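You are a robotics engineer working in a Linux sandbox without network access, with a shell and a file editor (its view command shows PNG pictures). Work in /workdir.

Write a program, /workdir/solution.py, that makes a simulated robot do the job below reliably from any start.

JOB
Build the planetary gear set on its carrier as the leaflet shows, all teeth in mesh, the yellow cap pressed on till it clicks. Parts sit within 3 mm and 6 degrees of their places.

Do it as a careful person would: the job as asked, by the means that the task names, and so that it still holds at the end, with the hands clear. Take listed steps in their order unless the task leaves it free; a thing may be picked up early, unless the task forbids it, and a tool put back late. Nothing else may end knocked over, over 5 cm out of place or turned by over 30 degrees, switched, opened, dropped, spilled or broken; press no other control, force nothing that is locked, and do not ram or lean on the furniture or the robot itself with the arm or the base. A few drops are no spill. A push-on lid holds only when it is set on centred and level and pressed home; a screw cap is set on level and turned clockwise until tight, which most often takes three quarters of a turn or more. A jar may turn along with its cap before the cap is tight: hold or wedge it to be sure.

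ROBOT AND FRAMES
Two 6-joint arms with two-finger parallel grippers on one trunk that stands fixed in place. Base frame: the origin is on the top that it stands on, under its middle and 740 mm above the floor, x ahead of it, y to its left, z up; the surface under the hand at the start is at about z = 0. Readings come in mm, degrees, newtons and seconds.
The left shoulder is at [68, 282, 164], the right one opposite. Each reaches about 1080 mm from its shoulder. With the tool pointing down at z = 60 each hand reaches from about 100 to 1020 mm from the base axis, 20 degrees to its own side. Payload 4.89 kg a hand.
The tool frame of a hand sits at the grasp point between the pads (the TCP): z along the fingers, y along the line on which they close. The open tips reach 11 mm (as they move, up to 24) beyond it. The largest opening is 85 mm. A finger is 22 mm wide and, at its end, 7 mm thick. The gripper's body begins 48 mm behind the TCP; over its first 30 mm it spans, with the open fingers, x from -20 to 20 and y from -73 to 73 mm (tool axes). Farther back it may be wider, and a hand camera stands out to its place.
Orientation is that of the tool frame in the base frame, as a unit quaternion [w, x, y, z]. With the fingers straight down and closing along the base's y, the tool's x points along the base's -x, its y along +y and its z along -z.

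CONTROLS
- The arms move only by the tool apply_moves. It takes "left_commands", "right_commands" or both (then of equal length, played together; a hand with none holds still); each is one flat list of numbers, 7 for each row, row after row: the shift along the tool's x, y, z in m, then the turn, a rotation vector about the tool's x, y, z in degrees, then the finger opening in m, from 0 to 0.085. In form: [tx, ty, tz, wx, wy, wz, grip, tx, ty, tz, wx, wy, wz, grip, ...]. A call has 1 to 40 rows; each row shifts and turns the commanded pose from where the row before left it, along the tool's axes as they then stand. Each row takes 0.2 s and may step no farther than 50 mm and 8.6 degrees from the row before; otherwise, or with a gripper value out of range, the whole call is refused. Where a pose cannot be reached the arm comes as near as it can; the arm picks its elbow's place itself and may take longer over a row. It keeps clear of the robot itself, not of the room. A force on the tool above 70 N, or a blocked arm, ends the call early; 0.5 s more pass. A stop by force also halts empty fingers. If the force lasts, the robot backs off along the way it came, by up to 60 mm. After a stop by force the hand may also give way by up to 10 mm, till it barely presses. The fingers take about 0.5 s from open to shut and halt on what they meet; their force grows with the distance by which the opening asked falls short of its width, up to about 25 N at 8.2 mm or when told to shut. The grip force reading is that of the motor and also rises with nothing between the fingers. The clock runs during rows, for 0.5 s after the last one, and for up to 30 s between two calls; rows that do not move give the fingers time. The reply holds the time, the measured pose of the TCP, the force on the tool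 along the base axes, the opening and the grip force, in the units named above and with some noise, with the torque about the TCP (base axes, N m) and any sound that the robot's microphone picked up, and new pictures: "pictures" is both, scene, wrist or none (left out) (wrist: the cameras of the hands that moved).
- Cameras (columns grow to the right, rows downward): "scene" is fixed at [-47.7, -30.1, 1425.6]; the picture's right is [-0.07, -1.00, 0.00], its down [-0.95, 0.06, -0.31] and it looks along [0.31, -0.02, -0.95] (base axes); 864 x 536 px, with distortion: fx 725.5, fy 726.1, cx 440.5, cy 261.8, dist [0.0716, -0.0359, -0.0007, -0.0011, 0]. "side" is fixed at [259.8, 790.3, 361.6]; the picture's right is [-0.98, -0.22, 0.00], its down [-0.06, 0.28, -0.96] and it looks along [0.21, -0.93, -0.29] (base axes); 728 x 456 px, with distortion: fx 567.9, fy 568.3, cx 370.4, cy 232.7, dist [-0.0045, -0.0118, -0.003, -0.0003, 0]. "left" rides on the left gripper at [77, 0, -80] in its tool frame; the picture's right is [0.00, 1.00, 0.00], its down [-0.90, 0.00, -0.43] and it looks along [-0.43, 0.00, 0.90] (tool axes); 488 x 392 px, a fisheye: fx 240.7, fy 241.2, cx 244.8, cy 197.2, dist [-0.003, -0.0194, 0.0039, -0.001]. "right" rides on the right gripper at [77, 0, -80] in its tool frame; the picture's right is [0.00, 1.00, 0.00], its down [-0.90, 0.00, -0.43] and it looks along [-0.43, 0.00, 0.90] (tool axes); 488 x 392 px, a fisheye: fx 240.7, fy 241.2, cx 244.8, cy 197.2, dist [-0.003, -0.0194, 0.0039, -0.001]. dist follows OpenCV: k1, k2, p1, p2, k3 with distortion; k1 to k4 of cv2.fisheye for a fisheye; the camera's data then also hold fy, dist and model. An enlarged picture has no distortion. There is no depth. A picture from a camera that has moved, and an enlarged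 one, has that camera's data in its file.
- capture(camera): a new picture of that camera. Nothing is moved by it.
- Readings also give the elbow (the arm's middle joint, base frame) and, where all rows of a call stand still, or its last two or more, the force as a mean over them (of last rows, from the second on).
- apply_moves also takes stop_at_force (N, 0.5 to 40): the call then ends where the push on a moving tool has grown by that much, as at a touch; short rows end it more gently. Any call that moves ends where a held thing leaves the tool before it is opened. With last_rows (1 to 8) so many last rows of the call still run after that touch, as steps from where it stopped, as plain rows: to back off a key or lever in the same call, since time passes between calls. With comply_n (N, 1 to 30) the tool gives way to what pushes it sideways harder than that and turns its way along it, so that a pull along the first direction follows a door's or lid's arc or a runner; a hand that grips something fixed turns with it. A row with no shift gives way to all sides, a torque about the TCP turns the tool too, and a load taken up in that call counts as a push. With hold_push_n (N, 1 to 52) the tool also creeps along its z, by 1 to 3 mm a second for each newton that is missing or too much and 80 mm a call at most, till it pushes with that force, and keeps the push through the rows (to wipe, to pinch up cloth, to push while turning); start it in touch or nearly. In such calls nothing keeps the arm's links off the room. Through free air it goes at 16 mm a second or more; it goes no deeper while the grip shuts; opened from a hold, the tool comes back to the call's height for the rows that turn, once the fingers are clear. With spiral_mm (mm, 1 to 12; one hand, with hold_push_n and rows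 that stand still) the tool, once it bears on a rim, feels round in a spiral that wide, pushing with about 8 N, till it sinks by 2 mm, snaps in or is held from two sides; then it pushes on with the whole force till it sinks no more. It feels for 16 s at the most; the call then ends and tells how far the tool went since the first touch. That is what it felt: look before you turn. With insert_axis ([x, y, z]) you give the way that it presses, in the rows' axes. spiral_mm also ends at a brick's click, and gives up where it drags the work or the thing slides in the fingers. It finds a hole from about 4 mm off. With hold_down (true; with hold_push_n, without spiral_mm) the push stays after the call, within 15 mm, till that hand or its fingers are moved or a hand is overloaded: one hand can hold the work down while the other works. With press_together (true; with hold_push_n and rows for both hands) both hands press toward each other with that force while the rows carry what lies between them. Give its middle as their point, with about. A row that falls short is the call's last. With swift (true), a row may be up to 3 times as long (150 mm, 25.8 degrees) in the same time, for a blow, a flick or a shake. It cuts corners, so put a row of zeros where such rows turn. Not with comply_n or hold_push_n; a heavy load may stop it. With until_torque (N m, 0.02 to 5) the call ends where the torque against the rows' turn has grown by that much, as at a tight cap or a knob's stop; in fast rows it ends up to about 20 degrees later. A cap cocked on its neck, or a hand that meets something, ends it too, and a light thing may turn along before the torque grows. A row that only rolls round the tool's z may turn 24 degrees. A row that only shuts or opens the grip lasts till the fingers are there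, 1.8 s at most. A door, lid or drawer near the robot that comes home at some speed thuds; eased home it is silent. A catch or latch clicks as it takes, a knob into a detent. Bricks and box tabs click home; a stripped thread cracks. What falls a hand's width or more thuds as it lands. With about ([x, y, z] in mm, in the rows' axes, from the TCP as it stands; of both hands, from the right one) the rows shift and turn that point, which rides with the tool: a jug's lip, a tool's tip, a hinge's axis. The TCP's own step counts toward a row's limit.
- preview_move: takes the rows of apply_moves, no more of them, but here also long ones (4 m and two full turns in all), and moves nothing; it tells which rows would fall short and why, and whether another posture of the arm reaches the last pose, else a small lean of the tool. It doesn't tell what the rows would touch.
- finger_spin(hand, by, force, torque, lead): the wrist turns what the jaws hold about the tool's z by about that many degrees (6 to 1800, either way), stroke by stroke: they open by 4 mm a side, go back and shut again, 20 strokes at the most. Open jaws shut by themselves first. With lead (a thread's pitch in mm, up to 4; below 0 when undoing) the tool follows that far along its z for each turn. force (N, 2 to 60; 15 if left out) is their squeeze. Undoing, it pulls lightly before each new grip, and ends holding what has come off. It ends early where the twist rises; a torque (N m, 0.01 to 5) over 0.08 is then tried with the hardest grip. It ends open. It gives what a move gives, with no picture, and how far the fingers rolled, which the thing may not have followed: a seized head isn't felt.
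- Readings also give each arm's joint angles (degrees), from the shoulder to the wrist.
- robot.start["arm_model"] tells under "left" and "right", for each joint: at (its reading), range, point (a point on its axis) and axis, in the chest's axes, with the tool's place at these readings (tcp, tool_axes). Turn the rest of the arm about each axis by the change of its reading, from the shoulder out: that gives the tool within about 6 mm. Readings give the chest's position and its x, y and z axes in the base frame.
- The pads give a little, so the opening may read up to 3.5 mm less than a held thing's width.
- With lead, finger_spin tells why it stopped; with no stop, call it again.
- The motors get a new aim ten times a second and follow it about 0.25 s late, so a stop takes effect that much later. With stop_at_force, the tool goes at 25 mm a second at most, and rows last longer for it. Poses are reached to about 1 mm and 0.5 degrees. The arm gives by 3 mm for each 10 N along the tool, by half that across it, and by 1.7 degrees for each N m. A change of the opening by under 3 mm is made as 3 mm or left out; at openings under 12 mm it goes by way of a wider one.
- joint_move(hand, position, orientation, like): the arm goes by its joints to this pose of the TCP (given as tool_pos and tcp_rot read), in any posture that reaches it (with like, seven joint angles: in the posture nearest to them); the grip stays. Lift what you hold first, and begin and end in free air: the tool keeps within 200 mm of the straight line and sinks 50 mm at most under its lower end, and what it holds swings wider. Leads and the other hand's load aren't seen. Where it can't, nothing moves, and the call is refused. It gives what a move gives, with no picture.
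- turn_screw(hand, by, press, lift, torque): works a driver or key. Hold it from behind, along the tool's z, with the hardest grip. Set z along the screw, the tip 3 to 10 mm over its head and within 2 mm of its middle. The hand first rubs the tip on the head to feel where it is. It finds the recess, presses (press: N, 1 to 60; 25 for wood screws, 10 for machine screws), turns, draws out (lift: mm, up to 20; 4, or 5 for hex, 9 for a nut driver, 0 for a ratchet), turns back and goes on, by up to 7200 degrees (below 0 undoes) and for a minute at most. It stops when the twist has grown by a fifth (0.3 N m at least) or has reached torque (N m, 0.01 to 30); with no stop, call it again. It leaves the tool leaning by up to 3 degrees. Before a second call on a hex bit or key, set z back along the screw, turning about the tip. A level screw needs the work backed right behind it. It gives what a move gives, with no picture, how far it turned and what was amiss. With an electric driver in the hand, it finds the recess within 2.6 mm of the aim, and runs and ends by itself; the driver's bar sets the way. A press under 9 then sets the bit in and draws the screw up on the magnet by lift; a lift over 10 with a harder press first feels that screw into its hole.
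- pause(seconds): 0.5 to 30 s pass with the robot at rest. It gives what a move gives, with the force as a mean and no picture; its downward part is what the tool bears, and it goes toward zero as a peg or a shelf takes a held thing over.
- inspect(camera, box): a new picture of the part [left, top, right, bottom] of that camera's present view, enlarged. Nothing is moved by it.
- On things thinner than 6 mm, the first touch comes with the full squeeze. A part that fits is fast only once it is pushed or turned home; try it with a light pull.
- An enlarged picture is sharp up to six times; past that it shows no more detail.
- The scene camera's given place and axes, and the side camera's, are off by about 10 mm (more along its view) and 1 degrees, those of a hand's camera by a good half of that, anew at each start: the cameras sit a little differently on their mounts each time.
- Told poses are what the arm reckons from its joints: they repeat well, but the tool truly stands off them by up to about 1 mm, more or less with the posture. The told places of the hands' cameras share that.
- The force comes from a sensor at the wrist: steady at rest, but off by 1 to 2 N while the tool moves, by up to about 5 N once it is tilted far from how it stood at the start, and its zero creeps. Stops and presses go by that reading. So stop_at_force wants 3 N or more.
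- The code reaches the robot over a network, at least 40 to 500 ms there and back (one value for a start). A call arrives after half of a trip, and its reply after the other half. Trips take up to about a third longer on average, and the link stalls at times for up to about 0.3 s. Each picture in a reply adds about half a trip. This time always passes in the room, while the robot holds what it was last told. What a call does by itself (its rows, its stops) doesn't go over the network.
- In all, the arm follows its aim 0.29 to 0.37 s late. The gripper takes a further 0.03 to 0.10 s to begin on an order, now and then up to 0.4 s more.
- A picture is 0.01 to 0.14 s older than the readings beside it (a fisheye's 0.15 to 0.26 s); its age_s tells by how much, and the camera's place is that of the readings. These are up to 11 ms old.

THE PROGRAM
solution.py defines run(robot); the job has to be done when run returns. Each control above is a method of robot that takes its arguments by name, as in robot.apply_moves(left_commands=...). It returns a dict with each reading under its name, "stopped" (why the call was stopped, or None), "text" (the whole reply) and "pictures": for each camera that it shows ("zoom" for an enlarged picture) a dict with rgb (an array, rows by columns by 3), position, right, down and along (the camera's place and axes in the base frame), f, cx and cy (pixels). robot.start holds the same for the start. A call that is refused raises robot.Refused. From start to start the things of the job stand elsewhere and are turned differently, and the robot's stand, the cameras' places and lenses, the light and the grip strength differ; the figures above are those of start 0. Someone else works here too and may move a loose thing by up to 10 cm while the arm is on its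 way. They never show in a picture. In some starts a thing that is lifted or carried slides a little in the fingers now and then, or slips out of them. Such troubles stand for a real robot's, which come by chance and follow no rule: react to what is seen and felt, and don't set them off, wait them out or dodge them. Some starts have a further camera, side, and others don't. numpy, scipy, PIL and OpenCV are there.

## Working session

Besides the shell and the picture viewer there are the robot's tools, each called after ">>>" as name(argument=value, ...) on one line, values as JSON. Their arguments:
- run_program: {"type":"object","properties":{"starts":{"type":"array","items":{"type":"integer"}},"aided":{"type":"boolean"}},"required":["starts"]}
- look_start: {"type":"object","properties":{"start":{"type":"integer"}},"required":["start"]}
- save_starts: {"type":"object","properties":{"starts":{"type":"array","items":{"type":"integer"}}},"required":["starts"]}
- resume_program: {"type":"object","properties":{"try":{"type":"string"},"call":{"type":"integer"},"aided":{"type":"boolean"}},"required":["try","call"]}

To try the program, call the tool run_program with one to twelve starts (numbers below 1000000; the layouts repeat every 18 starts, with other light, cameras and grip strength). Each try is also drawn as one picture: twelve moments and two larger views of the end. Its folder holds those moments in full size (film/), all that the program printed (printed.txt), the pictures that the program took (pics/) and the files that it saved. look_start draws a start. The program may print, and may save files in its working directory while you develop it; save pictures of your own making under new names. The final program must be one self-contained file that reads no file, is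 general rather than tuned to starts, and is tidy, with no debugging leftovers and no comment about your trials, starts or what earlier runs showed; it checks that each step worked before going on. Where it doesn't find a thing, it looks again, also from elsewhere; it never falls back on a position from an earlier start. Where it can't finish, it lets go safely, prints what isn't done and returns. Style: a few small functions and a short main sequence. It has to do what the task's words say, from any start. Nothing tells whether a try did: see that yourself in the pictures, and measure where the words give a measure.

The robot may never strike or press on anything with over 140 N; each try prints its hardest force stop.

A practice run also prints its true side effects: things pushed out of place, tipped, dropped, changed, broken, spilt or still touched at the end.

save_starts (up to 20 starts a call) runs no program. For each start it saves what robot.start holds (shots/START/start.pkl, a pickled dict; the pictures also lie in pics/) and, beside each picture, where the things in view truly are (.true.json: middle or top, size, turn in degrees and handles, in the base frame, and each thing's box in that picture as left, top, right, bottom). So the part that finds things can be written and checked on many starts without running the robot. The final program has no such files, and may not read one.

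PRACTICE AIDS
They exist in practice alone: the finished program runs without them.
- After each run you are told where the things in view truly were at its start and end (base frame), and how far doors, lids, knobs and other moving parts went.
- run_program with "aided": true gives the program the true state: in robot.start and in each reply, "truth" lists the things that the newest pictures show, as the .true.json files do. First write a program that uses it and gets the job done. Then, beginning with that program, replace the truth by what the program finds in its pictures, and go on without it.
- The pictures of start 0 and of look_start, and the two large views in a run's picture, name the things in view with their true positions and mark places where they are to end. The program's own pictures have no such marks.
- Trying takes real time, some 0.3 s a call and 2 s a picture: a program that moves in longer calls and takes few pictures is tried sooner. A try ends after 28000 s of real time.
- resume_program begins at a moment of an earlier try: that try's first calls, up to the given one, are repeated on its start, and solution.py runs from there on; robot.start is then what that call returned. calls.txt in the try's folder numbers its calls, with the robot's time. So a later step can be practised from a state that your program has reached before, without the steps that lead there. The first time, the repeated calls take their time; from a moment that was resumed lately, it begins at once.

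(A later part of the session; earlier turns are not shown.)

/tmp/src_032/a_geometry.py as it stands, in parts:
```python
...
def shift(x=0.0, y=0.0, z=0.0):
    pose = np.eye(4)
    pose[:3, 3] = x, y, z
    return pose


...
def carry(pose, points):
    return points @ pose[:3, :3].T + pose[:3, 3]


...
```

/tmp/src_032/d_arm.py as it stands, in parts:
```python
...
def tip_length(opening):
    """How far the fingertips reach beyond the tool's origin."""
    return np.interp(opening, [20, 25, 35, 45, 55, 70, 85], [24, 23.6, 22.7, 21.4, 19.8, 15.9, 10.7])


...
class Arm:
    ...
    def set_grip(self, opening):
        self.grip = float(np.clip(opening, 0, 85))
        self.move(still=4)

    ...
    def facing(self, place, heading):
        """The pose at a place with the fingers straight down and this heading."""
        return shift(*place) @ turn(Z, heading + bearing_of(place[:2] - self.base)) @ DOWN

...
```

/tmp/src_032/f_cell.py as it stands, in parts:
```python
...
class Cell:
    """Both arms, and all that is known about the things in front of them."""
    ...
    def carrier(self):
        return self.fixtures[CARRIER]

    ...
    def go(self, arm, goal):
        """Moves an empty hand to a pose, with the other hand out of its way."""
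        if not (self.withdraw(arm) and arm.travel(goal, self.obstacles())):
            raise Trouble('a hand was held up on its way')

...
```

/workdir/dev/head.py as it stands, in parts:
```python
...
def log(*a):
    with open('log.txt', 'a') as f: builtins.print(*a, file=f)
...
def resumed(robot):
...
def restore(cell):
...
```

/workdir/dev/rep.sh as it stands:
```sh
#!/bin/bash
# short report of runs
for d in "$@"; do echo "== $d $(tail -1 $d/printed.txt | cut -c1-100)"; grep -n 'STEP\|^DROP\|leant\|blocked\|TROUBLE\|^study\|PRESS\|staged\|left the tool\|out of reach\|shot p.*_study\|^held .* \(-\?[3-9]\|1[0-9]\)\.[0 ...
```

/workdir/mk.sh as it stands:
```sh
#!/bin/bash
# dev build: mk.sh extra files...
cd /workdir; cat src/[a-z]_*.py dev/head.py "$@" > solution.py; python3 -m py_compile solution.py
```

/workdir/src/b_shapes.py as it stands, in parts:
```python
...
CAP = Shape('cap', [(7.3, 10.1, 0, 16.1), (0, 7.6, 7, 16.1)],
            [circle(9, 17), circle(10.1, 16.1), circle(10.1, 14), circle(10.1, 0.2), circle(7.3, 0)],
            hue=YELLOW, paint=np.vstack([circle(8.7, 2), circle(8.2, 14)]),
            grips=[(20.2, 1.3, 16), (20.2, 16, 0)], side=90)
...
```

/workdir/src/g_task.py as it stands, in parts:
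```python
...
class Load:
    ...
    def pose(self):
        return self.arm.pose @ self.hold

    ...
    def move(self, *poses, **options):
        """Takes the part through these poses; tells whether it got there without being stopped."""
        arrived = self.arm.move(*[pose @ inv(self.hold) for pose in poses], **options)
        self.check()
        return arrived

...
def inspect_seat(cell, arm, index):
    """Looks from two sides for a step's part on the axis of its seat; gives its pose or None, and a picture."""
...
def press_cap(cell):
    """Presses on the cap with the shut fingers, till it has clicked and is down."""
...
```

>>> run_program(starts=[312,313,314,315,316,317,318,319,320,321,322,323], aided=true)

```text
start 312: the program ran to its end; ended at 1346 s after 642 calls; force stops 0; side effects: none; picture: runs/033_start312/film.png
truly, at the start (base frame, mm): planet pin middle [427.0, 346.0, 26.0], turned -90.0 degrees; flanged bush middle [315.0, 119.0, 12.0], turned 63.0 degrees; planet gear middle [249.0, -236.0, 11.0], turned 29.0 degrees; planet pin middle [427.0, 292.0, 26.0], turned -90.0 degrees; flanged bush middle [500.0, 386.0, 12.0], turned -168.0 degrees; planet gear middle [255.0, -10.0, 11.0], turned 25.0 degrees; planet pin middle [427.0, 238.0, 26.0], turned -90.0 degrees; flanged bush middle [362.0, 436.0, 12.0], turned 149.0 degrees; planet gear middle [279.0, -139.0, 11.0], turned -21.0 degrees; planet pin middle [427.0, 184.0, 26.0], turned -90.0 degrees; flanged bush middle [556.0, 35.0, 12.0], turned -74.0 degrees; planet gear middle [554.0, -27.0, 11.0], turned 142.0 degrees; ring gear middle [387.0, -385.0, 11.0], turned -4.0 degrees; sun gear middle [209.0, 308.0, 36.0], turned 67.0 degrees; carrier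 plate middle [476.0, -190.0, 13.0], turned -99.0 degrees; ball bearing middle [583.0, 285.0, 5.0], turned 53.0 degrees
truly, at the end (base frame, mm): planet pin middle [386.0, -40.0, 46.0], turned -141.0 degrees; flanged bush middle [386.0, 40.0, 46.0], turned 79.0 degrees; planet gear middle [386.0, -40.0, 48.0], turned 32.0 degrees; planet pin middle [345.0, 0.0, 46.0], turned -135.0 degrees; flanged bush middle [346.0, 0.0, 46.0], turned 148.0 degrees; planet gear middle [385.0, 40.0, 48.0], turned 11.0 degrees; planet pin middle [385.0, 40.0, 46.0], turned -102.0 degrees; flanged bush middle [386.0, -40.0, 46.0], turned 84.0 degrees; planet gear middle [346.0, 0.0, 48.0], turned -11.0 degrees; planet pin middle [426.0, 0.0, 46.0], turned -107.0 degrees; flanged bush middle [426.0, 0.0, 46.0], turned -90.0 degrees; planet gear middle [425.0, 0.0, 48.0], turned 144.0 degrees; ring gear middle [385.0, -1.0, 39.0], turned -15.0 degrees; sun gear middle [385.0, 0.0, 60.0], turned 68.0 degrees; carrier plate middle [386.0, 0.0, 62.0], turned -89.0 degrees; ball bearing middle [385.0, 0.0, 70.0], turned 25.0 degrees
Looking again: the fingers did not get hold of the ring gear.
Setback: the planet gear slipped out of the fingers.
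Looking again: the planet gear is not in its place.
Looking again: the fingers did not get hold of the planet gear.
Setback: the planet gear slipped out of the fingers.
Looking again: the planet gear is not in its place.
The gear set is built.

start 313: the program ran to its end; ended at 1170 s after 656 calls; force stops 0; side effects: none; picture: runs/033_start313/film.png
truly, at the start (base frame, mm): planet pin middle [377.0, 296.0, 26.0], turned -90.0 degrees; flanged bush middle [332.0, 140.0, 24.0], turned 43.0 degrees; planet gear middle [460.0, -22.0, 11.0], turned -115.0 degrees; planet pin middle [377.0, 242.0, 26.0], turned -90.0 degrees; flanged bush middle [162.0, 312.0, 12.0], turned -73.0 degrees; planet gear middle [130.0, 19.0, 11.0], turned -5.0 degrees; planet pin middle [377.0, 188.0, 26.0], turned -90.0 degrees; flanged bush middle [181.0, 267.0, 12.0], turned -120.0 degrees; planet gear middle [112.0, -299.0, 11.0], turned 170.0 degrees; planet pin middle [377.0, 134.0, 26.0], turned -90.0 degrees; flanged bush middle [194.0, -115.0, 12.0], turned -125.0 degrees; planet gear middle [313.0, -259.0, 11.0], turned 60.0 degrees; ring gear middle [341.0, -455.0, 11.0], turned 173.0 degrees; sun gear middle [207.0, -15.0, 36.0], turned -91.0 degrees; carrier plate middle [420.0, -240.0, 13.0], turned -90.0 degrees; ball bearing middle [279.0, 313.0, 17.0], turned -144.0 degrees
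truly, at the end (base frame, mm): planet pin middle [335.0, -90.0, 46.0], turned -135.0 degrees; flanged bush middle [335.0, -10.0, 46.0], turned 28.0 degrees; planet gear middle [375.0, -50.0, 48.0], turned -102.0 degrees; planet pin middle [295.0, -50.0, 46.0], turned -120.0 degrees; flanged bush middle [335.0, -90.0, 46.0], turned -88.0 degrees; planet gear middle [335.0, -10.0, 48.0], turned 12.0 degrees; planet pin middle [335.0, -10.0, 46.0], turned -119.0 degrees; flanged bush middle [295.0, -51.0, 46.0], turned -135.0 degrees; planet gear middle [335.0, -90.0, 48.0], turned 146.0 degrees; planet pin middle [375.0, -50.0, 46.0], turned -103.0 degrees; flanged bush middle [375.0, -50.0, 46.0], turned -140.0 degrees; planet gear middle [295.0, -50.0, 48.0], turned 79.0 degrees; ring gear middle [335.0, -50.0, 39.0], turned -142.0 degrees; sun gear middle [335.0, -50.0, 60.0], turned -113.0 degrees; carrier plate middle [335.0, -50.0, 62.0], turned -89.0 degrees; ball bearing middle [335.0, -50.0, 70.0], turned -170.0 degrees
Looking again: the planet gear is not where it was.
Looking again: the planet gear is not where it was.
The gear set is built.

start 314: the program ran to its end; ended at 1080 s after 540 calls; force stops 0; side effects: none; picture: runs/033_start314/film.png
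truly, at the start (base frame, mm): planet pin middle [377.0, 346.0, 26.0], turned -90.0 degrees; flanged bush middle [412.0, 125.0, 12.0], turned 69.0 degrees; planet gear middle [292.0, 127.0, 11.0], turned 157.0 degrees; planet pin middle [377.0, 292.0, 26.0], turned -90.0 degrees; flanged bush middle [148.0, 254.0, 12.0], turned 84.0 degrees; planet gear middle [224.0, -318.0, 11.0], turned 115.0 degrees; planet pin middle [377.0, 238.0, 26.0], turned -90.0 degrees; flanged bush middle [132.0, -24.0, 12.0], turned 151.0 degrees; planet gear middle [109.0, 77.0, 11.0], turned 70.0 degrees; planet pin middle [377.0, 184.0, 26.0], turned -90.0 degrees; flanged bush middle [224.0, 340.0, 24.0], turned 13.0 degrees; planet gear middle [101.0, -131.0, 11.0], turned 102.0 degrees; ring gear middle [366.0, -457.0, 14.0], turned 141.0 degrees; sun gear middle [450.0, 420.0, 36.0], turned 107.0 degrees; carrier plate middle [423.0, -193.0, 13.0], turned -95.0 degrees; ball bearing middle [477.0, 73.0, 5.0], turned 21.0 degrees
truly, at the end (base frame, mm): planet pin middle [335.0, -40.0, 46.0], turned -135.0 degrees; flanged bush middle [376.0, 0.0, 46.0], turned 68.0 degrees; planet gear middle [376.0, 0.0, 48.0], turned 167.0 degrees; planet pin middle [295.0, 0.0, 46.0], turned -123.0 degrees; flanged bush middle [295.0, 0.0, 46.0], turned 84.0 degrees; planet gear middle [336.0, -40.0, 48.0], turned 122.0 degrees; planet pin middle [335.0, 40.0, 46.0], turned -103.0 degrees; flanged bush middle [335.0, 40.0, 46.0], turned 92.0 degrees; planet gear middle [335.0, 40.0, 48.0], turned 101.0 degrees; planet pin middle [375.0, 0.0, 46.0], turned -104.0 degrees; flanged bush middle [336.0, -40.0, 46.0], turned -17.0 degrees; planet gear middle [295.0, 0.0, 48.0], turned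 78.0 degrees; ring gear middle [335.0, 0.0, 39.0], turned -173.0 degrees; sun gear middle [335.0, 0.0, 60.0], turned 45.0 degrees; carrier plate middle [336.0, 0.0, 62.0], turned -90.0 degrees; ball bearing middle [336.0, 0.0, 70.0], turned 21.0 degrees
Looking again: the fingers did not get hold of the bush.
The gear set is built.

start 315: the program ran to its end; ended at 1127 s after 580 calls; force stops 0; side effects: none; picture: runs/033_start315/film.png
truly, at the start (base frame, mm): planet pin middle [427.0, 446.0, 26.0], turned -90.0 degrees; flanged bush middle [241.0, 297.0, 12.0], turned 146.0 degrees; planet gear middle [194.0, 204.0, 11.0], turned 126.0 degrees; planet pin middle [427.0, 392.0, 26.0], turned -90.0 degrees; flanged bush middle [247.0, 113.0, 12.0], turned 150.0 degrees; planet gear middle [104.0, -131.0, 11.0], turned -52.0 degrees; planet pin middle [427.0, 338.0, 26.0], turned -90.0 degrees; flanged bush middle [522.0, 342.0, 12.0], turned -45.0 degrees; planet gear middle [515.0, 274.0, 11.0], turned 55.0 degrees; planet pin middle [427.0, 284.0, 26.0], turned -90.0 degrees; flanged bush middle [521.0, 55.0, 12.0], turned -139.0 degrees; planet gear middle [356.0, -55.0, 11.0], turned 72.0 degrees; ring gear middle [420.0, -327.0, 11.0], turned 179.0 degrees; sun gear middle [326.0, 493.0, 36.0], turned -43.0 degrees; carrier plate middle [470.0, -90.0, 13.0], turned -90.0 degrees; ball bearing middle [348.0, 245.0, 13.0], turned -179.0 degrees
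truly, at the end (base frame, mm): planet pin middle [385.0, 60.0, 46.0], turned -148.0 degrees; flanged bush middle [345.0, 100.0, 46.0], turned 101.0 degrees; planet gear middle [346.0, 100.0, 48.0], turned 123.0 degrees; planet pin middle [345.0, 100.0, 46.0], turned -133.0 degrees; flanged bush middle [385.0, 140.0, 46.0], turned 179.0 degrees; planet gear middle [386.0, 60.0, 48.0], turned -80.0 degrees; planet pin middle [385.0, 140.0, 46.0], turned -120.0 degrees; flanged bush middle [386.0, 60.0, 46.0], turned -75.0 degrees; planet gear middle [385.0, 140.0, 48.0], turned 34.0 degrees; planet pin middle [425.0, 100.0, 46.0], turned -104.0 degrees; flanged bush middle [425.0, 100.0, 46.0], turned -140.0 degrees; planet gear middle [425.0, 100.0, 48.0], turned 77.0 degrees; ring gear middle [385.0, 100.0, 39.0], turned -120.0 degrees; sun gear middle [385.0, 100.0, 60.0], turned -112.0 degrees; carrier plate middle [386.0, 100.0, 62.0], turned 1.0 degrees; ball bearing middle [385.0, 100.0, 70.0], turned -138.0 degrees
Looking again: the fingers did not get hold of the bush.
Looking again: the fingers did not get hold of the ring gear.
Looking again: found no way to take the bearing.
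The gear set is built.

start 316: the program ran to its end; ended at 885 s after 500 calls; force stops 0; side effects: none; picture: runs/033_start316/film.png
truly, at the start (base frame, mm): planet pin middle [377.0, 446.0, 26.0], turned -90.0 degrees; flanged bush middle [465.0, 331.0, 12.0], turned -22.0 degrees; planet gear middle [208.0, 164.0, 11.0], turned 113.0 degrees; planet pin middle [377.0, 392.0, 26.0], turned -90.0 degrees; flanged bush middle [464.0, 288.0, 12.0], turned -146.0 degrees; planet gear middle [121.0, -165.0, 11.0], turned 93.0 degrees; planet pin middle [377.0, 338.0, 26.0], turned -90.0 degrees; flanged bush middle [489.0, 200.0, 12.0], turned -109.0 degrees; planet gear middle [250.0, -83.0, 11.0], turned 107.0 degrees; planet pin middle [377.0, 284.0, 26.0], turned -90.0 degrees; flanged bush middle [237.0, 88.0, 12.0], turned 91.0 degrees; planet gear middle [104.0, -33.0, 11.0], turned -25.0 degrees; ring gear middle [380.0, -342.0, 14.0], turned -145.0 degrees; sun gear middle [479.0, 433.0, 36.0], turned -129.0 degrees; carrier plate middle [420.0, -90.0, 13.0], turned -90.0 degrees; ball bearing middle [130.0, 88.0, 5.0], turned 84.0 degrees
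truly, at the end (base frame, mm): planet pin middle [335.0, 60.0, 46.0], turned -146.0 degrees; flanged bush middle [335.0, 60.0, 46.0], turned -63.0 degrees; planet gear middle [375.0, 98.0, 48.0], turned 141.0 degrees; planet pin middle [295.0, 101.0, 46.0], turned -124.0 degrees; flanged bush middle [295.0, 101.0, 46.0], turned -167.0 degrees; planet gear middle [336.0, 60.0, 48.0], turned 86.0 degrees; planet pin middle [335.0, 140.0, 46.0], turned -124.0 degrees; flanged bush middle [336.0, 140.0, 46.0], turned -103.0 degrees; planet gear middle [336.0, 140.0, 48.0], turned 143.0 degrees; planet pin middle [375.0, 99.0, 46.0], turned -124.0 degrees; flanged bush middle [375.0, 99.0, 46.0], turned 75.0 degrees; planet gear middle [295.0, 101.0, 48.0], turned -37.0 degrees; ring gear middle [334.0, 100.0, 39.0], turned -123.0 degrees; sun gear middle [334.0, 100.0, 60.0], turned 155.0 degrees; carrier plate middle [335.0, 100.0, 62.0], turned 0.0 degrees; ball bearing middle [334.0, 100.0, 70.0], turned 114.0 degrees
The gear set is built.

start 317: the program ran to its end; ended at 955 s after 481 calls; force stops 0; side effects: none; picture: runs/033_start317/film.png
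truly, at the start (base frame, mm): planet pin middle [377.0, 346.0, 26.0], turned -90.0 degrees; flanged bush middle [343.0, 370.0, 24.0], turned -170.0 degrees; planet gear middle [152.0, 58.0, 11.0], turned -82.0 degrees; planet pin middle [377.0, 292.0, 26.0], turned -90.0 degrees; flanged bush middle [236.0, 10.0, 12.0], turned -63.0 degrees; planet gear middle [9.0, -221.0, 11.0], turned 158.0 degrees; planet pin middle [377.0, 238.0, 26.0], turned -90.0 degrees; flanged bush middle [508.0, 157.0, 12.0], turned -166.0 degrees; planet gear middle [168.0, 149.0, 11.0], turned 11.0 degrees; planet pin middle [377.0, 184.0, 26.0], turned -90.0 degrees; flanged bush middle [343.0, 100.0, 12.0], turned -159.0 degrees; planet gear middle [270.0, -232.0, 11.0], turned 60.0 degrees; ring gear middle [290.0, -404.0, 11.0], turned -127.0 degrees; sun gear middle [471.0, 211.0, 36.0], turned -4.0 degrees; carrier plate middle [421.0, -189.0, 13.0], turned -90.0 degrees; ball bearing middle [390.0, 486.0, 5.0], turned -68.0 degrees
truly, at the end (base frame, mm): planet pin middle [335.0, -40.0, 46.0], turned -136.0 degrees; flanged bush middle [335.0, -40.0, 46.0], turned 145.0 degrees; planet gear middle [376.0, 0.0, 48.0], turned -56.0 degrees; planet pin middle [295.0, 0.0, 46.0], turned -135.0 degrees; flanged bush middle [335.0, 41.0, 46.0], turned -78.0 degrees; planet gear middle [335.0, -40.0, 48.0], turned 101.0 degrees; planet pin middle [335.0, 40.0, 46.0], turned -121.0 degrees; flanged bush middle [296.0, 0.0, 46.0], turned 164.0 degrees; planet gear middle [336.0, 41.0, 48.0], turned 34.0 degrees; planet pin middle [376.0, 0.0, 46.0], turned -102.0 degrees; flanged bush middle [376.0, 0.0, 46.0], turned -143.0 degrees; planet gear middle [296.0, 0.0, 48.0],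 turned 80.0 degrees; ring gear middle [335.0, 0.0, 39.0], turned -45.0 degrees; sun gear middle [335.0, 0.0, 60.0], turned -22.0 degrees; carrier plate middle [336.0, 0.0, 62.0], turned -90.0 degrees; ball bearing middle [335.0, 0.0, 70.0], turned -128.0 degrees
The gear set is built.

start 318: the program ran to its end; ended at 991 s after 534 calls; force stops 0; side effects: none; picture: runs/033_start318/film.png
truly, at the start (base frame, mm): planet pin middle [327.0, 346.0, 26.0], turned -90.0 degrees; flanged bush middle [224.0, 400.0, 12.0], turned 0.0 degrees; planet gear middle [105.0, 18.0, 11.0], turned -22.0 degrees; planet pin middle [327.0, 292.0, 26.0], turned -90.0 degrees; flanged bush middle [333.0, 124.0, 12.0], turned 94.0 degrees; planet gear middle [413.0, -95.0, 11.0], turned -90.0 degrees; planet pin middle [327.0, 238.0, 26.0], turned -90.0 degrees; flanged bush middle [406.0, -12.0, 12.0], turned 54.0 degrees; planet gear middle [112.0, -72.0, 11.0], turned -127.0 degrees; planet pin middle [327.0, 184.0, 26.0], turned -90.0 degrees; flanged bush middle [231.0, 294.0, 24.0], turned -96.0 degrees; planet gear middle [133.0, -197.0, 11.0], turned -13.0 degrees; ring gear middle [293.0, -370.0, 15.0], turned -51.0 degrees; sun gear middle [142.0, 221.0, 36.0], turned 86.0 degrees; carrier plate middle [370.0, -190.0, 13.0], turned -90.0 degrees; ball bearing middle [422.0, 92.0, 5.0], turned -161.0 degrees
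truly, at the end (base frame, mm): planet pin middle [285.0, -40.0, 46.0], turned -136.0 degrees; flanged bush middle [285.0, -40.0, 46.0], turned -44.0 degrees; planet gear middle [285.0, 39.0, 48.0], turned 30.0 degrees; planet pin middle [245.0, 0.0, 46.0], turned -135.0 degrees; flanged bush middle [285.0, 40.0, 46.0], turned 111.0 degrees; planet gear middle [325.0, 0.0, 48.0], turned -83.0 degrees; planet pin middle [285.0, 40.0, 46.0], turned -120.0 degrees; flanged bush middle [325.0, 0.0, 46.0], turned 51.0 degrees; planet gear middle [246.0, -1.0, 48.0], turned -127.0 degrees; planet pin middle [325.0, 0.0, 46.0], turned -105.0 degrees; flanged bush middle [245.0, 0.0, 46.0], turned -125.0 degrees; planet gear middle [286.0, -41.0, 48.0], turned -37.0 degrees; ring gear middle [286.0, -1.0, 39.0], turned 14.0 degrees; sun gear middle [285.0, 0.0, 60.0], turned 94.0 degrees; carrier plate middle [286.0, 0.0, 62.0], turned -90.0 degrees; ball bearing middle [285.0, 0.0, 70.0], turned -160.0 degrees
Looking again: the ring gear is not where it was.
The gear set is built.

start 319: the program ran to its end; ended at 1117 s after 566 calls; force stops 0; side effects: none; picture: runs/033_start319/film.png
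truly, at the start (base frame, mm): planet pin middle [427.0, 346.0, 26.0], turned -90.0 degrees; flanged bush middle [250.0, 216.0, 12.0], turned -17.0 degrees; planet gear middle [258.0, -8.0, 11.0], turned 149.0 degrees; planet pin middle [427.0, 292.0, 26.0], turned -90.0 degrees; flanged bush middle [497.0, 128.0, 12.0], turned 49.0 degrees; planet gear middle [150.0, 55.0, 11.0], turned 120.0 degrees; planet pin middle [427.0, 238.0, 26.0], turned -90.0 degrees; flanged bush middle [493.0, 287.0, 12.0], turned 18.0 degrees; planet gear middle [517.0, -93.0, 11.0], turned -7.0 degrees; planet pin middle [427.0, 184.0, 26.0], turned -90.0 degrees; flanged bush middle [292.0, 96.0, 12.0], turned 46.0 degrees; planet gear middle [154.0, -106.0, 11.0], turned -121.0 degrees; ring gear middle [409.0, -434.0, 11.0], turned -54.0 degrees; sun gear middle [262.0, 439.0, 36.0], turned -28.0 degrees; carrier plate middle [470.0, -190.0, 13.0], turned -90.0 degrees; ball bearing middle [224.0, 94.0, 5.0], turned 32.0 degrees
truly, at the end (base frame, mm): planet pin middle [385.0, -40.0, 46.0], turned -130.0 degrees; flanged bush middle [345.0, 1.0, 46.0], turned -7.0 degrees; planet gear middle [385.0, 41.0, 48.0], turned 147.0 degrees; planet pin middle [345.0, 1.0, 46.0], turned -123.0 degrees; flanged bush middle [425.0, 0.0, 46.0], turned 33.0 degrees; planet gear middle [345.0, 1.0, 48.0], turned 148.0 degrees; planet pin middle [385.0, 40.0, 46.0], turned -101.0 degrees; flanged bush middle [385.0, -40.0, 46.0], turned -24.0 degrees; planet gear middle [426.0, 0.0, 48.0], turned 12.0 degrees; planet pin middle [425.0, 0.0, 46.0], turned -101.0 degrees; flanged bush middle [386.0, 40.0, 46.0], turned 49.0 degrees; planet gear middle [385.0, -40.0, 48.0], turned -167.0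 degrees; ring gear middle [386.0, 1.0, 39.0], turned 23.0 degrees; sun gear middle [385.0, 1.0, 60.0], turned -113.0 degrees; carrier plate middle [385.0, 0.0, 62.0], turned -90.0 degrees; ball bearing middle [385.0, 1.0, 70.0], turned 48.0 degrees
Looking again: the fingers did not get hold of the ring gear.
Looking again: the fingers did not get hold of the planet gear.
The gear set is built.

start 320: the program ran to its end; ended at 914 s after 539 calls; force stops 0; side effects: none; picture: runs/033_start320/film.png
truly, at the start (base frame, mm): planet pin middle [377.0, 396.0, 26.0], turned -90.0 degrees; flanged bush middle [198.0, 145.0, 12.0], turned 38.0 degrees; planet gear middle [84.0, -223.0, 11.0], turned 125.0 degrees; planet pin middle [377.0, 342.0, 26.0], turned -90.0 degrees; flanged bush middle [262.0, 478.0, 12.0], turned -89.0 degrees; planet gear middle [481.0, -16.0, 11.0], turned -43.0 degrees; planet pin middle [377.0, 288.0, 26.0], turned -90.0 degrees; flanged bush middle [309.0, 465.0, 12.0], turned -69.0 degrees; planet gear middle [472.0, 149.0, 11.0], turned -120.0 degrees; planet pin middle [377.0, 234.0, 26.0], turned -90.0 degrees; flanged bush middle [239.0, 71.0, 12.0], turned 6.0 degrees; planet gear middle [248.0, -130.0, 11.0], turned -1.0 degrees; ring gear middle [370.0, -353.0, 14.0], turned 118.0 degrees; sun gear middle [473.0, 225.0, 36.0], turned -105.0 degrees; carrier plate middle [420.0, -140.0, 13.0], turned -90.0 degrees; ball bearing middle [48.0, 171.0, 5.0], turned 55.0 degrees
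truly, at the end (base frame, mm): planet pin middle [335.0, 10.0, 46.0], turned -134.0 degrees; flanged bush middle [335.0, 89.0, 46.0], turned 53.0 degrees; planet gear middle [335.0, 9.0, 48.0], turned 100.0 degrees; planet pin middle [295.0, 50.0, 46.0], turned -136.0 degrees; flanged bush middle [335.0, 10.0, 46.0], turned -164.0 degrees; planet gear middle [375.0, 50.0, 48.0], turned -34.0 degrees; planet pin middle [335.0, 90.0, 46.0], turned -120.0 degrees; flanged bush middle [295.0, 50.0, 46.0], turned -144.0 degrees; planet gear middle [335.0, 89.0, 48.0], turned -147.0 degrees; planet pin middle [375.0, 50.0, 46.0], turned -119.0 degrees; flanged bush middle [375.0, 50.0, 46.0], turned -9.0 degrees; planet gear middle [296.0, 49.0, 48.0], turned 10.0 degrees; ring gear middle [335.0, 50.0, 39.0], turned 142.0 degrees; sun gear middle [335.0, 50.0, 60.0], turned -133.0 degrees; carrier plate middle [335.0, 50.0, 62.0], turned -90.0 degrees; ball bearing middle [335.0, 50.0, 70.0], turned 100.0 degrees
Looking again: the ring gear is not where it was.
Looking again: the carrier plate is not where it was.
The gear set is built.

start 321: the program ran to its end; ended at 1306 s after 617 calls; force stops 0; side effects: none; picture: runs/033_start321/film.png
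truly, at the start (base frame, mm): planet pin middle [427.0, 346.0, 26.0], turned -90.0 degrees; flanged bush middle [489.0, 371.0, 9.0], turned -87.0 degrees; planet gear middle [319.0, -264.0, 11.0], turned -59.0 degrees; planet pin middle [427.0, 292.0, 26.0], turned -90.0 degrees; flanged bush middle [358.0, 258.0, 24.0], turned -90.0 degrees; planet gear middle [195.0, 77.0, 11.0], turned 109.0 degrees; planet pin middle [427.0, 238.0, 26.0], turned -90.0 degrees; flanged bush middle [250.0, 182.0, 12.0], turned 134.0 degrees; planet gear middle [288.0, -130.0, 11.0], turned -92.0 degrees; planet pin middle [427.0, 184.0, 26.0], turned -90.0 degrees; flanged bush middle [337.0, 128.0, 12.0], turned 19.0 degrees; planet gear middle [365.0, -135.0, 11.0], turned 0.0 degrees; ring gear middle [259.0, -413.0, 9.0], turned 154.0 degrees; sun gear middle [269.0, 94.0, 36.0], turned 81.0 degrees; carrier plate middle [470.0, -190.0, 13.0], turned -90.0 degrees; ball bearing middle [533.0, 70.0, 5.0], turned 45.0 degrees
truly, at the end (base frame, mm): planet pin middle [385.0, -40.0, 46.0], turned -135.0 degrees; flanged bush middle [385.0, -40.0, 46.0], turned -100.0 degrees; planet gear middle [385.0, -40.0, 48.0], turned -56.0 degrees; planet pin middle [345.0, 0.0, 46.0], turned -122.0 degrees; flanged bush middle [345.0, 0.0, 46.0], turned -135.0 degrees; planet gear middle [386.0, 40.0, 48.0], turned 101.0 degrees; planet pin middle [385.0, 40.0, 46.0], turned -105.0 degrees; flanged bush middle [385.0, 40.0, 46.0], turned 134.0 degrees; planet gear middle [345.0, 0.0, 48.0], turned -78.0 degrees; planet pin middle [425.0, 0.0, 46.0], turned -102.0 degrees; flanged bush middle [425.0, -1.0, 46.0], turned 53.0 degrees; planet gear middle [425.0, -1.0, 48.0], turned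 11.0 degrees; ring gear middle [385.0, 0.0, 39.0], turned -90.0 degrees; sun gear middle [385.0, 0.0, 60.0], turned 88.0 degrees; carrier plate middle [386.0, -1.0, 62.0], turned -90.0 degrees; ball bearing middle [386.0, 0.0, 70.0], turned 45.0 degrees
Looking again: the bush is not where it was.
Looking again: the bush is not where it was.
Setback: the planet gear slipped out of the fingers.
Looking again: the planet gear is not in its place.
The gear set is built.

start 322: the program ran to its end; ended at 1094 s after 565 calls; force stops 0; side effects: none; picture: runs/033_start322/film.png
truly, at the start (base frame, mm): planet pin middle [427.0, 346.0, 26.0], turned -90.0 degrees; flanged bush middle [213.0, 102.0, 12.0], turned 123.0 degrees; planet gear middle [528.0, -51.0, 11.0], turned -180.0 degrees; planet pin middle [427.0, 292.0, 26.0], turned -90.0 degrees; flanged bush middle [541.0, 179.0, 12.0], turned -28.0 degrees; planet gear middle [308.0, -129.0, 11.0], turned 130.0 degrees; planet pin middle [427.0, 238.0, 26.0], turned -90.0 degrees; flanged bush middle [538.0, 234.0, 12.0], turned -57.0 degrees; planet gear middle [520.0, 63.0, 11.0], turned -141.0 degrees; planet pin middle [427.0, 184.0, 26.0], turned -90.0 degrees; flanged bush middle [283.0, 54.0, 12.0], turned -90.0 degrees; planet gear middle [143.0, 31.0, 11.0], turned 20.0 degrees; ring gear middle [210.0, -307.0, 9.0], turned 105.0 degrees; sun gear middle [218.0, 41.0, 36.0], turned -153.0 degrees; carrier plate middle [470.0, -190.0, 13.0], turned -90.0 degrees; ball bearing middle [250.0, 264.0, 12.0], turned 20.0 degrees
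truly, at the end (base frame, mm): planet pin middle [385.0, -40.0, 46.0], turned -134.0 degrees; flanged bush middle [385.0, 40.0, 46.0], turned 139.0 degrees; planet gear middle [425.0, 0.0, 48.0], turned -169.0 degrees; planet pin middle [345.0, 1.0, 46.0], turned -125.0 degrees; flanged bush middle [345.0, 1.0, 46.0], turned -57.0 degrees; planet gear middle [345.0, 1.0, 48.0], turned 147.0 degrees; planet pin middle [385.0, 40.0, 46.0], turned -101.0 degrees; flanged bush middle [385.0, -39.0, 46.0], turned -87.0 degrees; planet gear middle [385.0, 41.0, 48.0], turned -144.0 degrees; planet pin middle [425.0, 0.0, 46.0], turned -103.0 degrees; flanged bush middle [425.0, 0.0, 46.0], turned -104.0 degrees; planet gear middle [385.0, -40.0, 48.0], turned 11.0 degrees; ring gear middle [385.0, 0.0, 39.0], turned 135.0 degrees; sun gear middle [385.0, 0.0, 60.0], turned -135.0 degrees; carrier plate middle [385.0, 1.0, 62.0], turned -90.0 degrees; ball bearing middle [385.0, 0.0, 70.0], turned -28.0 degrees
Setback: the planet gear slipped out of the fingers.
Looking again: the planet gear is not in its place.
Looking again: the bearing is not where it was.
The gear set is built.

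start 323: the program ran to its end; ended at 1491 s after 730 calls; force stops 0; side effects: none; picture: runs/033_start323/film.png
truly, at the start (base frame, mm): planet pin middle [427.0, 246.0, 26.0], turned -90.0 degrees; flanged bush middle [506.0, 285.0, 12.0], turned -117.0 degrees; planet gear middle [124.0, -92.0, 11.0], turned -91.0 degrees; planet pin middle [427.0, 192.0, 26.0], turned -90.0 degrees; flanged bush middle [468.0, 20.0, 12.0], turned 129.0 degrees; planet gear middle [317.0, -248.0, 11.0], turned 27.0 degrees; planet pin middle [427.0, 138.0, 26.0], turned -90.0 degrees; flanged bush middle [484.0, 102.0, 12.0], turned 172.0 degrees; planet gear middle [191.0, -231.0, 11.0], turned -41.0 degrees; planet pin middle [427.0, 84.0, 26.0], turned -90.0 degrees; flanged bush middle [247.0, -51.0, 12.0], turned -141.0 degrees; planet gear middle [554.0, -198.0, 11.0], turned 89.0 degrees; ring gear middle [325.0, -481.0, 14.0], turned 163.0 degrees; sun gear middle [146.0, -29.0, 36.0], turned -8.0 degrees; carrier plate middle [465.0, -291.0, 13.0], turned -88.0 degrees; ball bearing middle [325.0, 162.0, 17.0], turned -95.0 degrees
truly, at the end (base frame, mm): planet pin middle [385.0, -140.0, 46.0], turned -119.0 degrees; flanged bush middle [385.0, -140.0, 46.0], turned 40.0 degrees; planet gear middle [385.0, -140.0, 48.0], turned -124.0 degrees; planet pin middle [345.0, -100.0, 46.0], turned -120.0 degrees; flanged bush middle [425.0, -100.0, 46.0], turned 114.0 degrees; planet gear middle [385.0, -60.0, 48.0], turned 35.0 degrees; planet pin middle [385.0, -60.0, 46.0], turned -105.0 degrees; flanged bush middle [345.0, -100.0, 46.0], turned 142.0 degrees; planet gear middle [345.0, -100.0, 48.0], turned -56.0 degrees; planet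 pin middle [425.0, -100.0, 46.0], turned -105.0 degrees; flanged bush middle [385.0, -60.0, 46.0], turned -155.0 degrees; planet gear middle [426.0, -100.0, 48.0], turned 102.0 degrees; ring gear middle [385.0, -100.0, 39.0], turned -135.0 degrees; sun gear middle [385.0, -100.0, 60.0], turned 23.0 degrees; carrier plate middle [385.0, -100.0, 62.0], turned -90.0 degrees; ball bearing middle [385.0, -100.0, 70.0], turned -95.0 degrees
Setback: the bush slipped out of the fingers.
Looking again: the bush is not in its place.
Looking again: the bush is not in its place.
Looking again: the ring gear is not where it was.
Setback: the planet gear slipped out of the fingers.
Looking again: the planet gear is not in its place.
Setback: the sun gear slipped out of the fingers.
Looking again: the sun gear is not in its place.
The gear set is built.
```

```bash
cd /workdir; for d in runs/033_*; do echo "$d: $(awk '/STEP 16/{f=1} f' $d/log.txt | grep -E 'SEAT cap|PRESS|heard|height' | sed -E 's/.*(t[0-9]+).*heard: ([a-z ,]+).*/<\2>/; s/tilt.*//; s/\[ *-?[0-9.]+ +-?[0-9.]+ *\]$//' | tr -s ' ' | tr '\n' '|')"; done; N=14 dev/rep.sh runs/033_start313 runs/033_start315 runs/033_start321 runs/033_start323 | cut -c1-170
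```

```text
runs/033_start312:  height -1.0 |SEAT cap 0.78 [ 0.86 -0.17 0.31] |<snap>|PRESS 25 0.4 True|
runs/033_start313:  height -0.7 |<snap>|SEAT cap 0.85 [ 0.21 -0.1 1.74] |PRESS 25 2.0 True|
runs/033_start314:  height -1.1 |<snap>|SEAT cap 0.74 [ 1.04 -0.45 0.3 ] |PRESS 25 1.3 True|
runs/033_start315:  height -1.2 |SEAT cap 0.79 [ 0.74 -0.05 1.12] |<snap>|PRESS 25 0.3 True|
runs/033_start316:  height -1.2 |SEAT cap 0.85 [-0.45 -0.27 1.36] |<snap>|PRESS 25 -0.0 True|
runs/033_start317:  height -0.9 |<snap>|SEAT cap 0.81 [0.6 1.03 0.39] |PRESS 25 1.0 True|
runs/033_start318:  height -0.8 |SEAT cap 0.77 [ 1.4 -0.68 0.45] |<snap>|PRESS 25 0.2 True|
runs/033_start319:  height -0.6 |<snap>|SEAT cap 0.70 [ 0.97 0.03 -0.26] |PRESS 25 1.2 True|
runs/033_start320:  height -0.8 |SEAT cap 0.78 [-0.14 -0.48 1.38] |<snap>|PRESS 25 0.2 True|
runs/033_start321:  height -1.8 |SEAT cap 0.80 [ 1.16 -0.65 0.82] |<snap>|PRESS 25 0.1 True|
runs/033_start322:  height -0.9 |<snap>|SEAT cap 0.87 [0.5 0.17 1.37] |PRESS 25 1.5 True|
runs/033_start323:  height -0.5 |<snap>|SEAT cap 0.74 [0.59 1.12 0.24] |PRESS 25 1.6 True|
== runs/033_start313 The gear set is built.
 s8 305:held 0.4 moved [-0.1 -0.4 3.1] turned [-0.8 -0.0 -0.1]
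 s12 489:PLAN planet gear [ 113.2 -299.8 0. ] tilt 0.0 yaw 12.0 | right [ 118.5 -289.7 25.3] tilt 48.0 yaw 62.0 staged
 s12 493:T the planet gear is not where it was [ 113.2 -299.8 11. ]
 s12 529:study planet gear [ 113.2 -299.8 11. ] 0.8 [ 113.1 -299.0 -1.3] tilt 0.2 yaw -9.2 p088 
 s12 586:PLAN planet gear [ 113.1 -299.0 -1.3] tilt 0.2 yaw -9.2 | right [ 117.0 -288.2 23.9] tilt 48.2 yaw 69.9 staged
 s12 593:T the planet gear is not where it was [ 112.7 -299.4 10.5 ]
 s12 627:study planet gear [ 123.5 -209.4 11. ] 0.8 [ 130.3 -209.9 -0.9] tilt 0.8 yaw -100.4 p110 
 s17 791:PRESS 25 2.0 True
== runs/033_start315 The gear set is built.
 s5 209:T the fingers did not get hold of the bush [247.7 112.3 12.3]
 s5 243:study bush [215.3 53.8 11. ] 0.9 [217.0 52.9 -0.3] tilt 0.6 yaw 0.0 p054 [ball bearing, [348, 245, 13], 31]
 s8 349:T the fingers did not get hold of the ring gear [ 420.1 -327.9 10.7]
 s8 383:study ring gear [ 418.1 -327.3 8.5 ] 0.7 [ 420.4 -327.5 0.8] tilt 2.2 yaw -0.8 p091 [ball bearing, [348, 245, 13], 31]
 s15 626:T found no way to take the bearing [347.1 244.3 5. ]
 s15 661:study bearing [347.1 244.3 5. ] 0.8 [349.3 246.2 8.4 ] tilt 30.6 yaw -83.7 p146 [ball bearing, [348, 245, 13], 31]
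 s17 718:PRESS 25 0.3 True
== runs/033_start321 The gear set is built.
 s6 236:T the bush is not where it was [358.1 257.4 24.5]
 s6 270:study bush [307.1 273.2 11. ] 0.9 [302.2 270.8 12.7 ] tilt 0.1 yaw 0.0 p059 [bush, [489, 371, 9], 99]
 s7 308:T the bush is not where it was [493.9 370.8 12.2]
 s7 342:study bush [493.9 370.8 12.2] 0.7 [477.4 370.2 10.6] tilt 98.3 yaw -1.8 p085 [bush, [489, 371, 9], 99]
 s7 345:PLAN bush [477.4 370.2 10.6] tilt 98.3 yaw -1.8 | left [497.0 370.2 28.0] tilt 10.3 yaw 0.0 staged
 s12 566: r t976 [385.2 -40.7 127.8] open 0.0 22.9 SLIP row 10
 s12 567:T the planet gear slipped out of the fingers [385.2 -40.7 88.3]
 s12 618:study planet gear [370.9 -97.7 11. ] 0.8 [369.4 -95.8 -1.0] tilt 0.3 yaw 5.3 p140 
 s17 774:PRESS 25 0.1 True
== runs/033_start323 The gear set is built.
 s7 294: l t549 [457.6 115.3 118.2] open 0.0 25.4 SLIP row 8
 s7 295:T the bush slipped out of the fingers [457.3 115.7 89.2]
 s7 333:study bush [598.4 169.5 11. ] 0.6 [596.5 179.4 11. ] tilt 98.8 yaw -54.3 p068 [bush, [604, 169, 9], 99]
 s7 336:PLAN bush [596.5 179.4 11. ] tilt 98.8 yaw -54.3 | left [593.9 177.0 30.8] tilt 9.9 yaw -54.9 staged
 s7 411:study bush [526.6 253.2 11. ] 0.7 [528.7 263.9 10.2] tilt 98.7 yaw -87.4 p095 [bush, [529, 252, 9], 99]
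 s8 449:T the ring gear is not where it was [ 323.5 -482.9 8.5 ]
 s8 483:study ring gear [ 323.5 -482.9 8.5 ] 0.7 [ 325.5 -482.1 5.3] tilt 4.6 yaw -151.9 p121 
 s10 568: r t979 [ 349.6 -156.4 128.7] open 0.0 25.2 SLIP row 6
 s10 569:T the planet gear slipped out of the fingers [ 349.7 -156.7 89.6]
 s10 607:study planet gear [ 327.0 -197.4 11. ] 0.8 [ 322.6 -215.8 -0.4 ] tilt 0.2 yaw 152.3 p153 
 s13 738: r t1194 [340.5 -87.2 161.7] open 0.0 23.7 SLIP row 8
 s13 739:T the sun gear slipped out of the fingers [340.2 -87.5 98.9]
 s13 777:study sun gear [267.2 -65.8 11. ] 0.1 [333.0 -47.5 28.2] tilt 109.3 yaw -170.1 p190 [sun gear, [290, -73, 32], 37]
 s13 782:study sun gear [295.1 -85.7 11. ] 0.3 [270.0 -66.6 3.0] tilt 36.4 yaw -31.3 p192 [sun gear, [290, -73, 32], 37]
```

```bash
cd /workdir; cat runs/0*/log.txt 2>/dev/null | grep -o "heard: [a-z ,]*" | sort | uniq -c; for d in runs/033_*; do awk '/^STEP/{s=$2} /heard/{match($0,/heard: [a-z ,]+/); printf "%s:%s ", s, substr($0,RSTART+7,RLENGTH-7)} END{print ""}' $d/log.txt; done; for d in runs/033_start313 runs/033_start323 runs/033_start316; do echo == $d; awk '/STEP 16/{f=1} f' $d/log.txt | grep -v shot | awk '/^held/{g=1} g' | sed -E 's/stopped in row ([0-9]+).*got/STOP \1/' | cut -c1-190 | head -7; done
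```

```text
     57 heard: snap
      5 heard: thud
17:snap 
16:snap 
16:snap 
17:snap 
17:snap 
16:snap 
17:snap 
16:snap 
17:snap 
17:snap 
16:snap 
13:thud 16:snap 
== runs/033_start313
held 0.75 moved [-0.12 -0.27  0.63] turned [-0.64  0.47  0.05]
   l t1142 [336.  -49.9 118.3] miss [ 0.18 -0.13 -0.18  0.11  0.23  0.18] F [-0.1 -0.4 -0.3] M [-0.02, 0.03, 0.0] open 19.9 31.3  
   l t1144 [335.3 -50.2 111.3] miss [ 0.47 -0.14  1.32  0.16  0.08  0.18] F [-0.1  0.4  2.4] M [-0.03, 0.01, 0.02] open 19.9 30.5  
  height -0.7 [ 0.34 -0.27]
   l t1146 [335.3 -50.1 110.2] miss [ 0.47 -0.04  0.22  0.16  0.08  0.18] F [ 0.  -0.1 -0.8] M [0.03, 0.0, 0.0] open 27.9 0.0  ['heard: snap']
   l t1147 [335.1 -49.9 124.8] miss [ 0.26  0.13 -0.18  0.16  0.08  0.18] F [-0.2 -0.2 -1.8] M [0.02, -0.02, -0.02] open 27.9 0.1  
   l t1149 [335.  -50.  175.2] miss [ 0.14 -0.07  0.22  0.01  0.03  0.08] F [-0.3 -0.1 -2. ] M [0.01, -0.03, -0.02] open 27.9 0.1  
== runs/033_start323
held 0.78 moved [-0.14  0.15  0.39] turned [ 0.38  0.42 -0.01]
   r t1462 [384.8 -99.9 118.9] miss [-0.32  0.05  0.07 -0.14 -0.2   0.14] F [0.1 0.4 0. ] M [-0.11, -0.07, 0.0] open 19.6 31.8  
   r t1464 [385.5 -99.8 111.8] miss [ 0.25  0.29  1.47 -0.09 -0.3   0.14] F [-0.8  0.   3.4] M [-0.07, -0.05, -0.01] open 19.6 31.9  
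  height -0.5 [0.44 0.14]
   r t1466 [385.1 -99.9 110.9] miss [-0.15  0.19  0.57 -0.09 -0.3   0.14] F [-0.4  0.7 -0.4] M [-0.11, -0.08, 0.0] open 27.9 0.1  ['heard: snap']
   r t1467 [ 384.9 -100.   125.7] miss [-0.38  0.08  0.37 -0.09 -0.3   0.14] F [-0.8  0.5 -1. ] M [-0.1, -0.13, -0.01] open 27.9 0.0  
   r t1469 [ 385.1 -100.1  175.7] miss [-0.26 -0.08  0.37 -0.09 -0.3   0.14] F [-0.2  0.3 -1.3] M [-0.07, -0.07, -0.01] open 27.9 0.1  
== runs/033_start316
held 0.69 moved [ 0.13 -0.18 -0.32] turned [-0.19 -1.06 -1.07]
   l t859 [342.8  90.2 122.7] miss [ 0.39  0.08  1.93  0.32 -0.03  0.19] F [-0.2  3.2  5.7] M [-0.13, -0.01, 0.03] open 20.0 23.5  
   l t860 [342.8  90.7 113.1] miss [-0.2   0.35  0.83  0.14 -0.07  0.11] F [-0.4  2.   4.1] M [-0.24, -0.07, 0.03] open 20.0 23.8  
  height -1.2 [-0.36  0.26]
   l t862 [343.   90.6 111.9] miss [ 0.    0.25 -0.37  0.11 -0.11 -0.43] F [0.4 0.9 1.5] M [-0.21, -0.02, 0.05] open 27.9 0.1  
   l t863 [348.8  85.7 125. ] miss [ 0.2   1.02  0.02  0.11 -0.11 -0.43] F [0.3 1.  0.5] M [-0.17, 0.02, 0.04] open 27.9 0.1  
   l t865 [367.   66.4 167.3] miss [-0.27  0.61 -0.03  0.11 -0.11 -0.43] F [-0.2  0.9  1. ] M [-0.19, -0.05, 0.0] open 27.9 0.0  
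```

```bash
cd /workdir; cat > /tmp/pull.py <<'E'
def pull(cell, arm):
    top = carry(cell.fitted[16].pose, CAP.height * Z)
    tool = arm.facing(np.r_[top[:2], 99.5 - 12 + tip_length(20)], 0)
    arm.grip = 30.0
    cell.go(arm, shift(z=30) @ tool); arm.move(tool, step=5); arm.set_grip(0)
    log('PULL start')
    for z in (1, 2, 4, 8):
        arm.move(shift(z=z) @ tool, step=2, still=4)
        r = arm.robot.capture(camera=arm.side)
        log('PULL', z, [(t['name'], t['foot_top_z']) for t in r['truth'] if t['name'] in ('sun gear', 'ball bearing', 'carrier plate')])
    arm.move(shift(z=0) @ tool, step=2, still=4); arm.set_grip(30); arm.move(shift(z=40) @ tool, step=8)
def run(robot):
    cell = Cell(resumed(robot)); restore(cell); cell.records = {}
    arm = min(cell.arms, key=lambda arm: norm(arm.pose[:3, 3] - cell.carrier.middle))
    cell.carrier.pose = arm.carrier
    def measure():
        cell.go(arm, arm.facing(cell.carrier.middle + 160 * Z, 0)); f = cell.fitted.pop(16); inspect_seat(cell, arm, 16); cell.fitted[16] = f
    measure()
    if FIRST: pull(cell, arm); measure()
    arm.clicked = True
    press_cap(cell); measure(); pull(cell, arm); measure()
E
(cat runs/033_start313/state_17.txt; echo FIRST=0) > /tmp/st.py; ./mk.sh /tmp/st.py /tmp/pull.py; grep 'STEP 17' runs/033_start313/log.txt runs/033_start316/log.txt
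```

```text
runs/033_start313/log.txt:STEP 17 call 652 time 1155.5 cpu 244
runs/033_start316/log.txt:STEP 17 call 496 time 871.1 cpu 184
```

>>> resume_program(try="runs/033_start313", call=652, aided=true)

```text
start 313: the program ran to its end; ended at 1221 s after 35 calls; force stops 0; side effects: none; picture: runs/034_start313/film.png
truly, at the start (base frame, mm): planet pin middle [377.0, 296.0, 26.0], turned -90.0 degrees; flanged bush middle [332.0, 140.0, 24.0], turned 43.0 degrees; planet gear middle [460.0, -22.0, 11.0], turned -115.0 degrees; planet pin middle [377.0, 242.0, 26.0], turned -90.0 degrees; flanged bush middle [162.0, 312.0, 12.0], turned -73.0 degrees; planet gear middle [130.0, 19.0, 11.0], turned -5.0 degrees; planet pin middle [377.0, 188.0, 26.0], turned -90.0 degrees; flanged bush middle [181.0, 267.0, 12.0], turned -120.0 degrees; planet gear middle [112.0, -299.0, 11.0], turned 170.0 degrees; planet pin middle [377.0, 134.0, 26.0], turned -90.0 degrees; flanged bush middle [194.0, -115.0, 12.0], turned -125.0 degrees; planet gear middle [313.0, -259.0, 11.0], turned 60.0 degrees; ring gear middle [341.0, -455.0, 11.0], turned 173.0 degrees; sun gear middle [207.0, -15.0, 36.0], turned -91.0 degrees; carrier plate middle [420.0, -240.0, 13.0], turned -90.0 degrees; ball bearing middle [279.0, 313.0, 17.0], turned -144.0 degrees
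truly, at the end (base frame, mm): planet pin middle [335.0, -90.0, 46.0], turned -135.0 degrees; flanged bush middle [335.0, -10.0, 46.0], turned 28.0 degrees; planet gear middle [375.0, -50.0, 48.0], turned -101.0 degrees; planet pin middle [295.0, -50.0, 46.0], turned -120.0 degrees; flanged bush middle [335.0, -90.0, 46.0], turned -88.0 degrees; planet gear middle [335.0, -10.0, 48.0], turned 12.0 degrees; planet pin middle [335.0, -10.0, 46.0], turned -119.0 degrees; flanged bush middle [295.0, -51.0, 46.0], turned -135.0 degrees; planet gear middle [335.0, -90.0, 48.0], turned 146.0 degrees; planet pin middle [375.0, -50.0, 46.0], turned -103.0 degrees; flanged bush middle [375.0, -50.0, 46.0], turned -140.0 degrees; planet gear middle [295.0, -50.0, 48.0], turned 79.0 degrees; ring gear middle [335.0, -50.0, 39.0], turned -142.0 degrees; sun gear middle [335.0, -50.0, 60.0], turned -113.0 degrees; carrier plate middle [335.0, -50.0, 62.0], turned -89.0 degrees; ball bearing middle [335.0, -50.0, 70.0], turned -170.0 degrees
```

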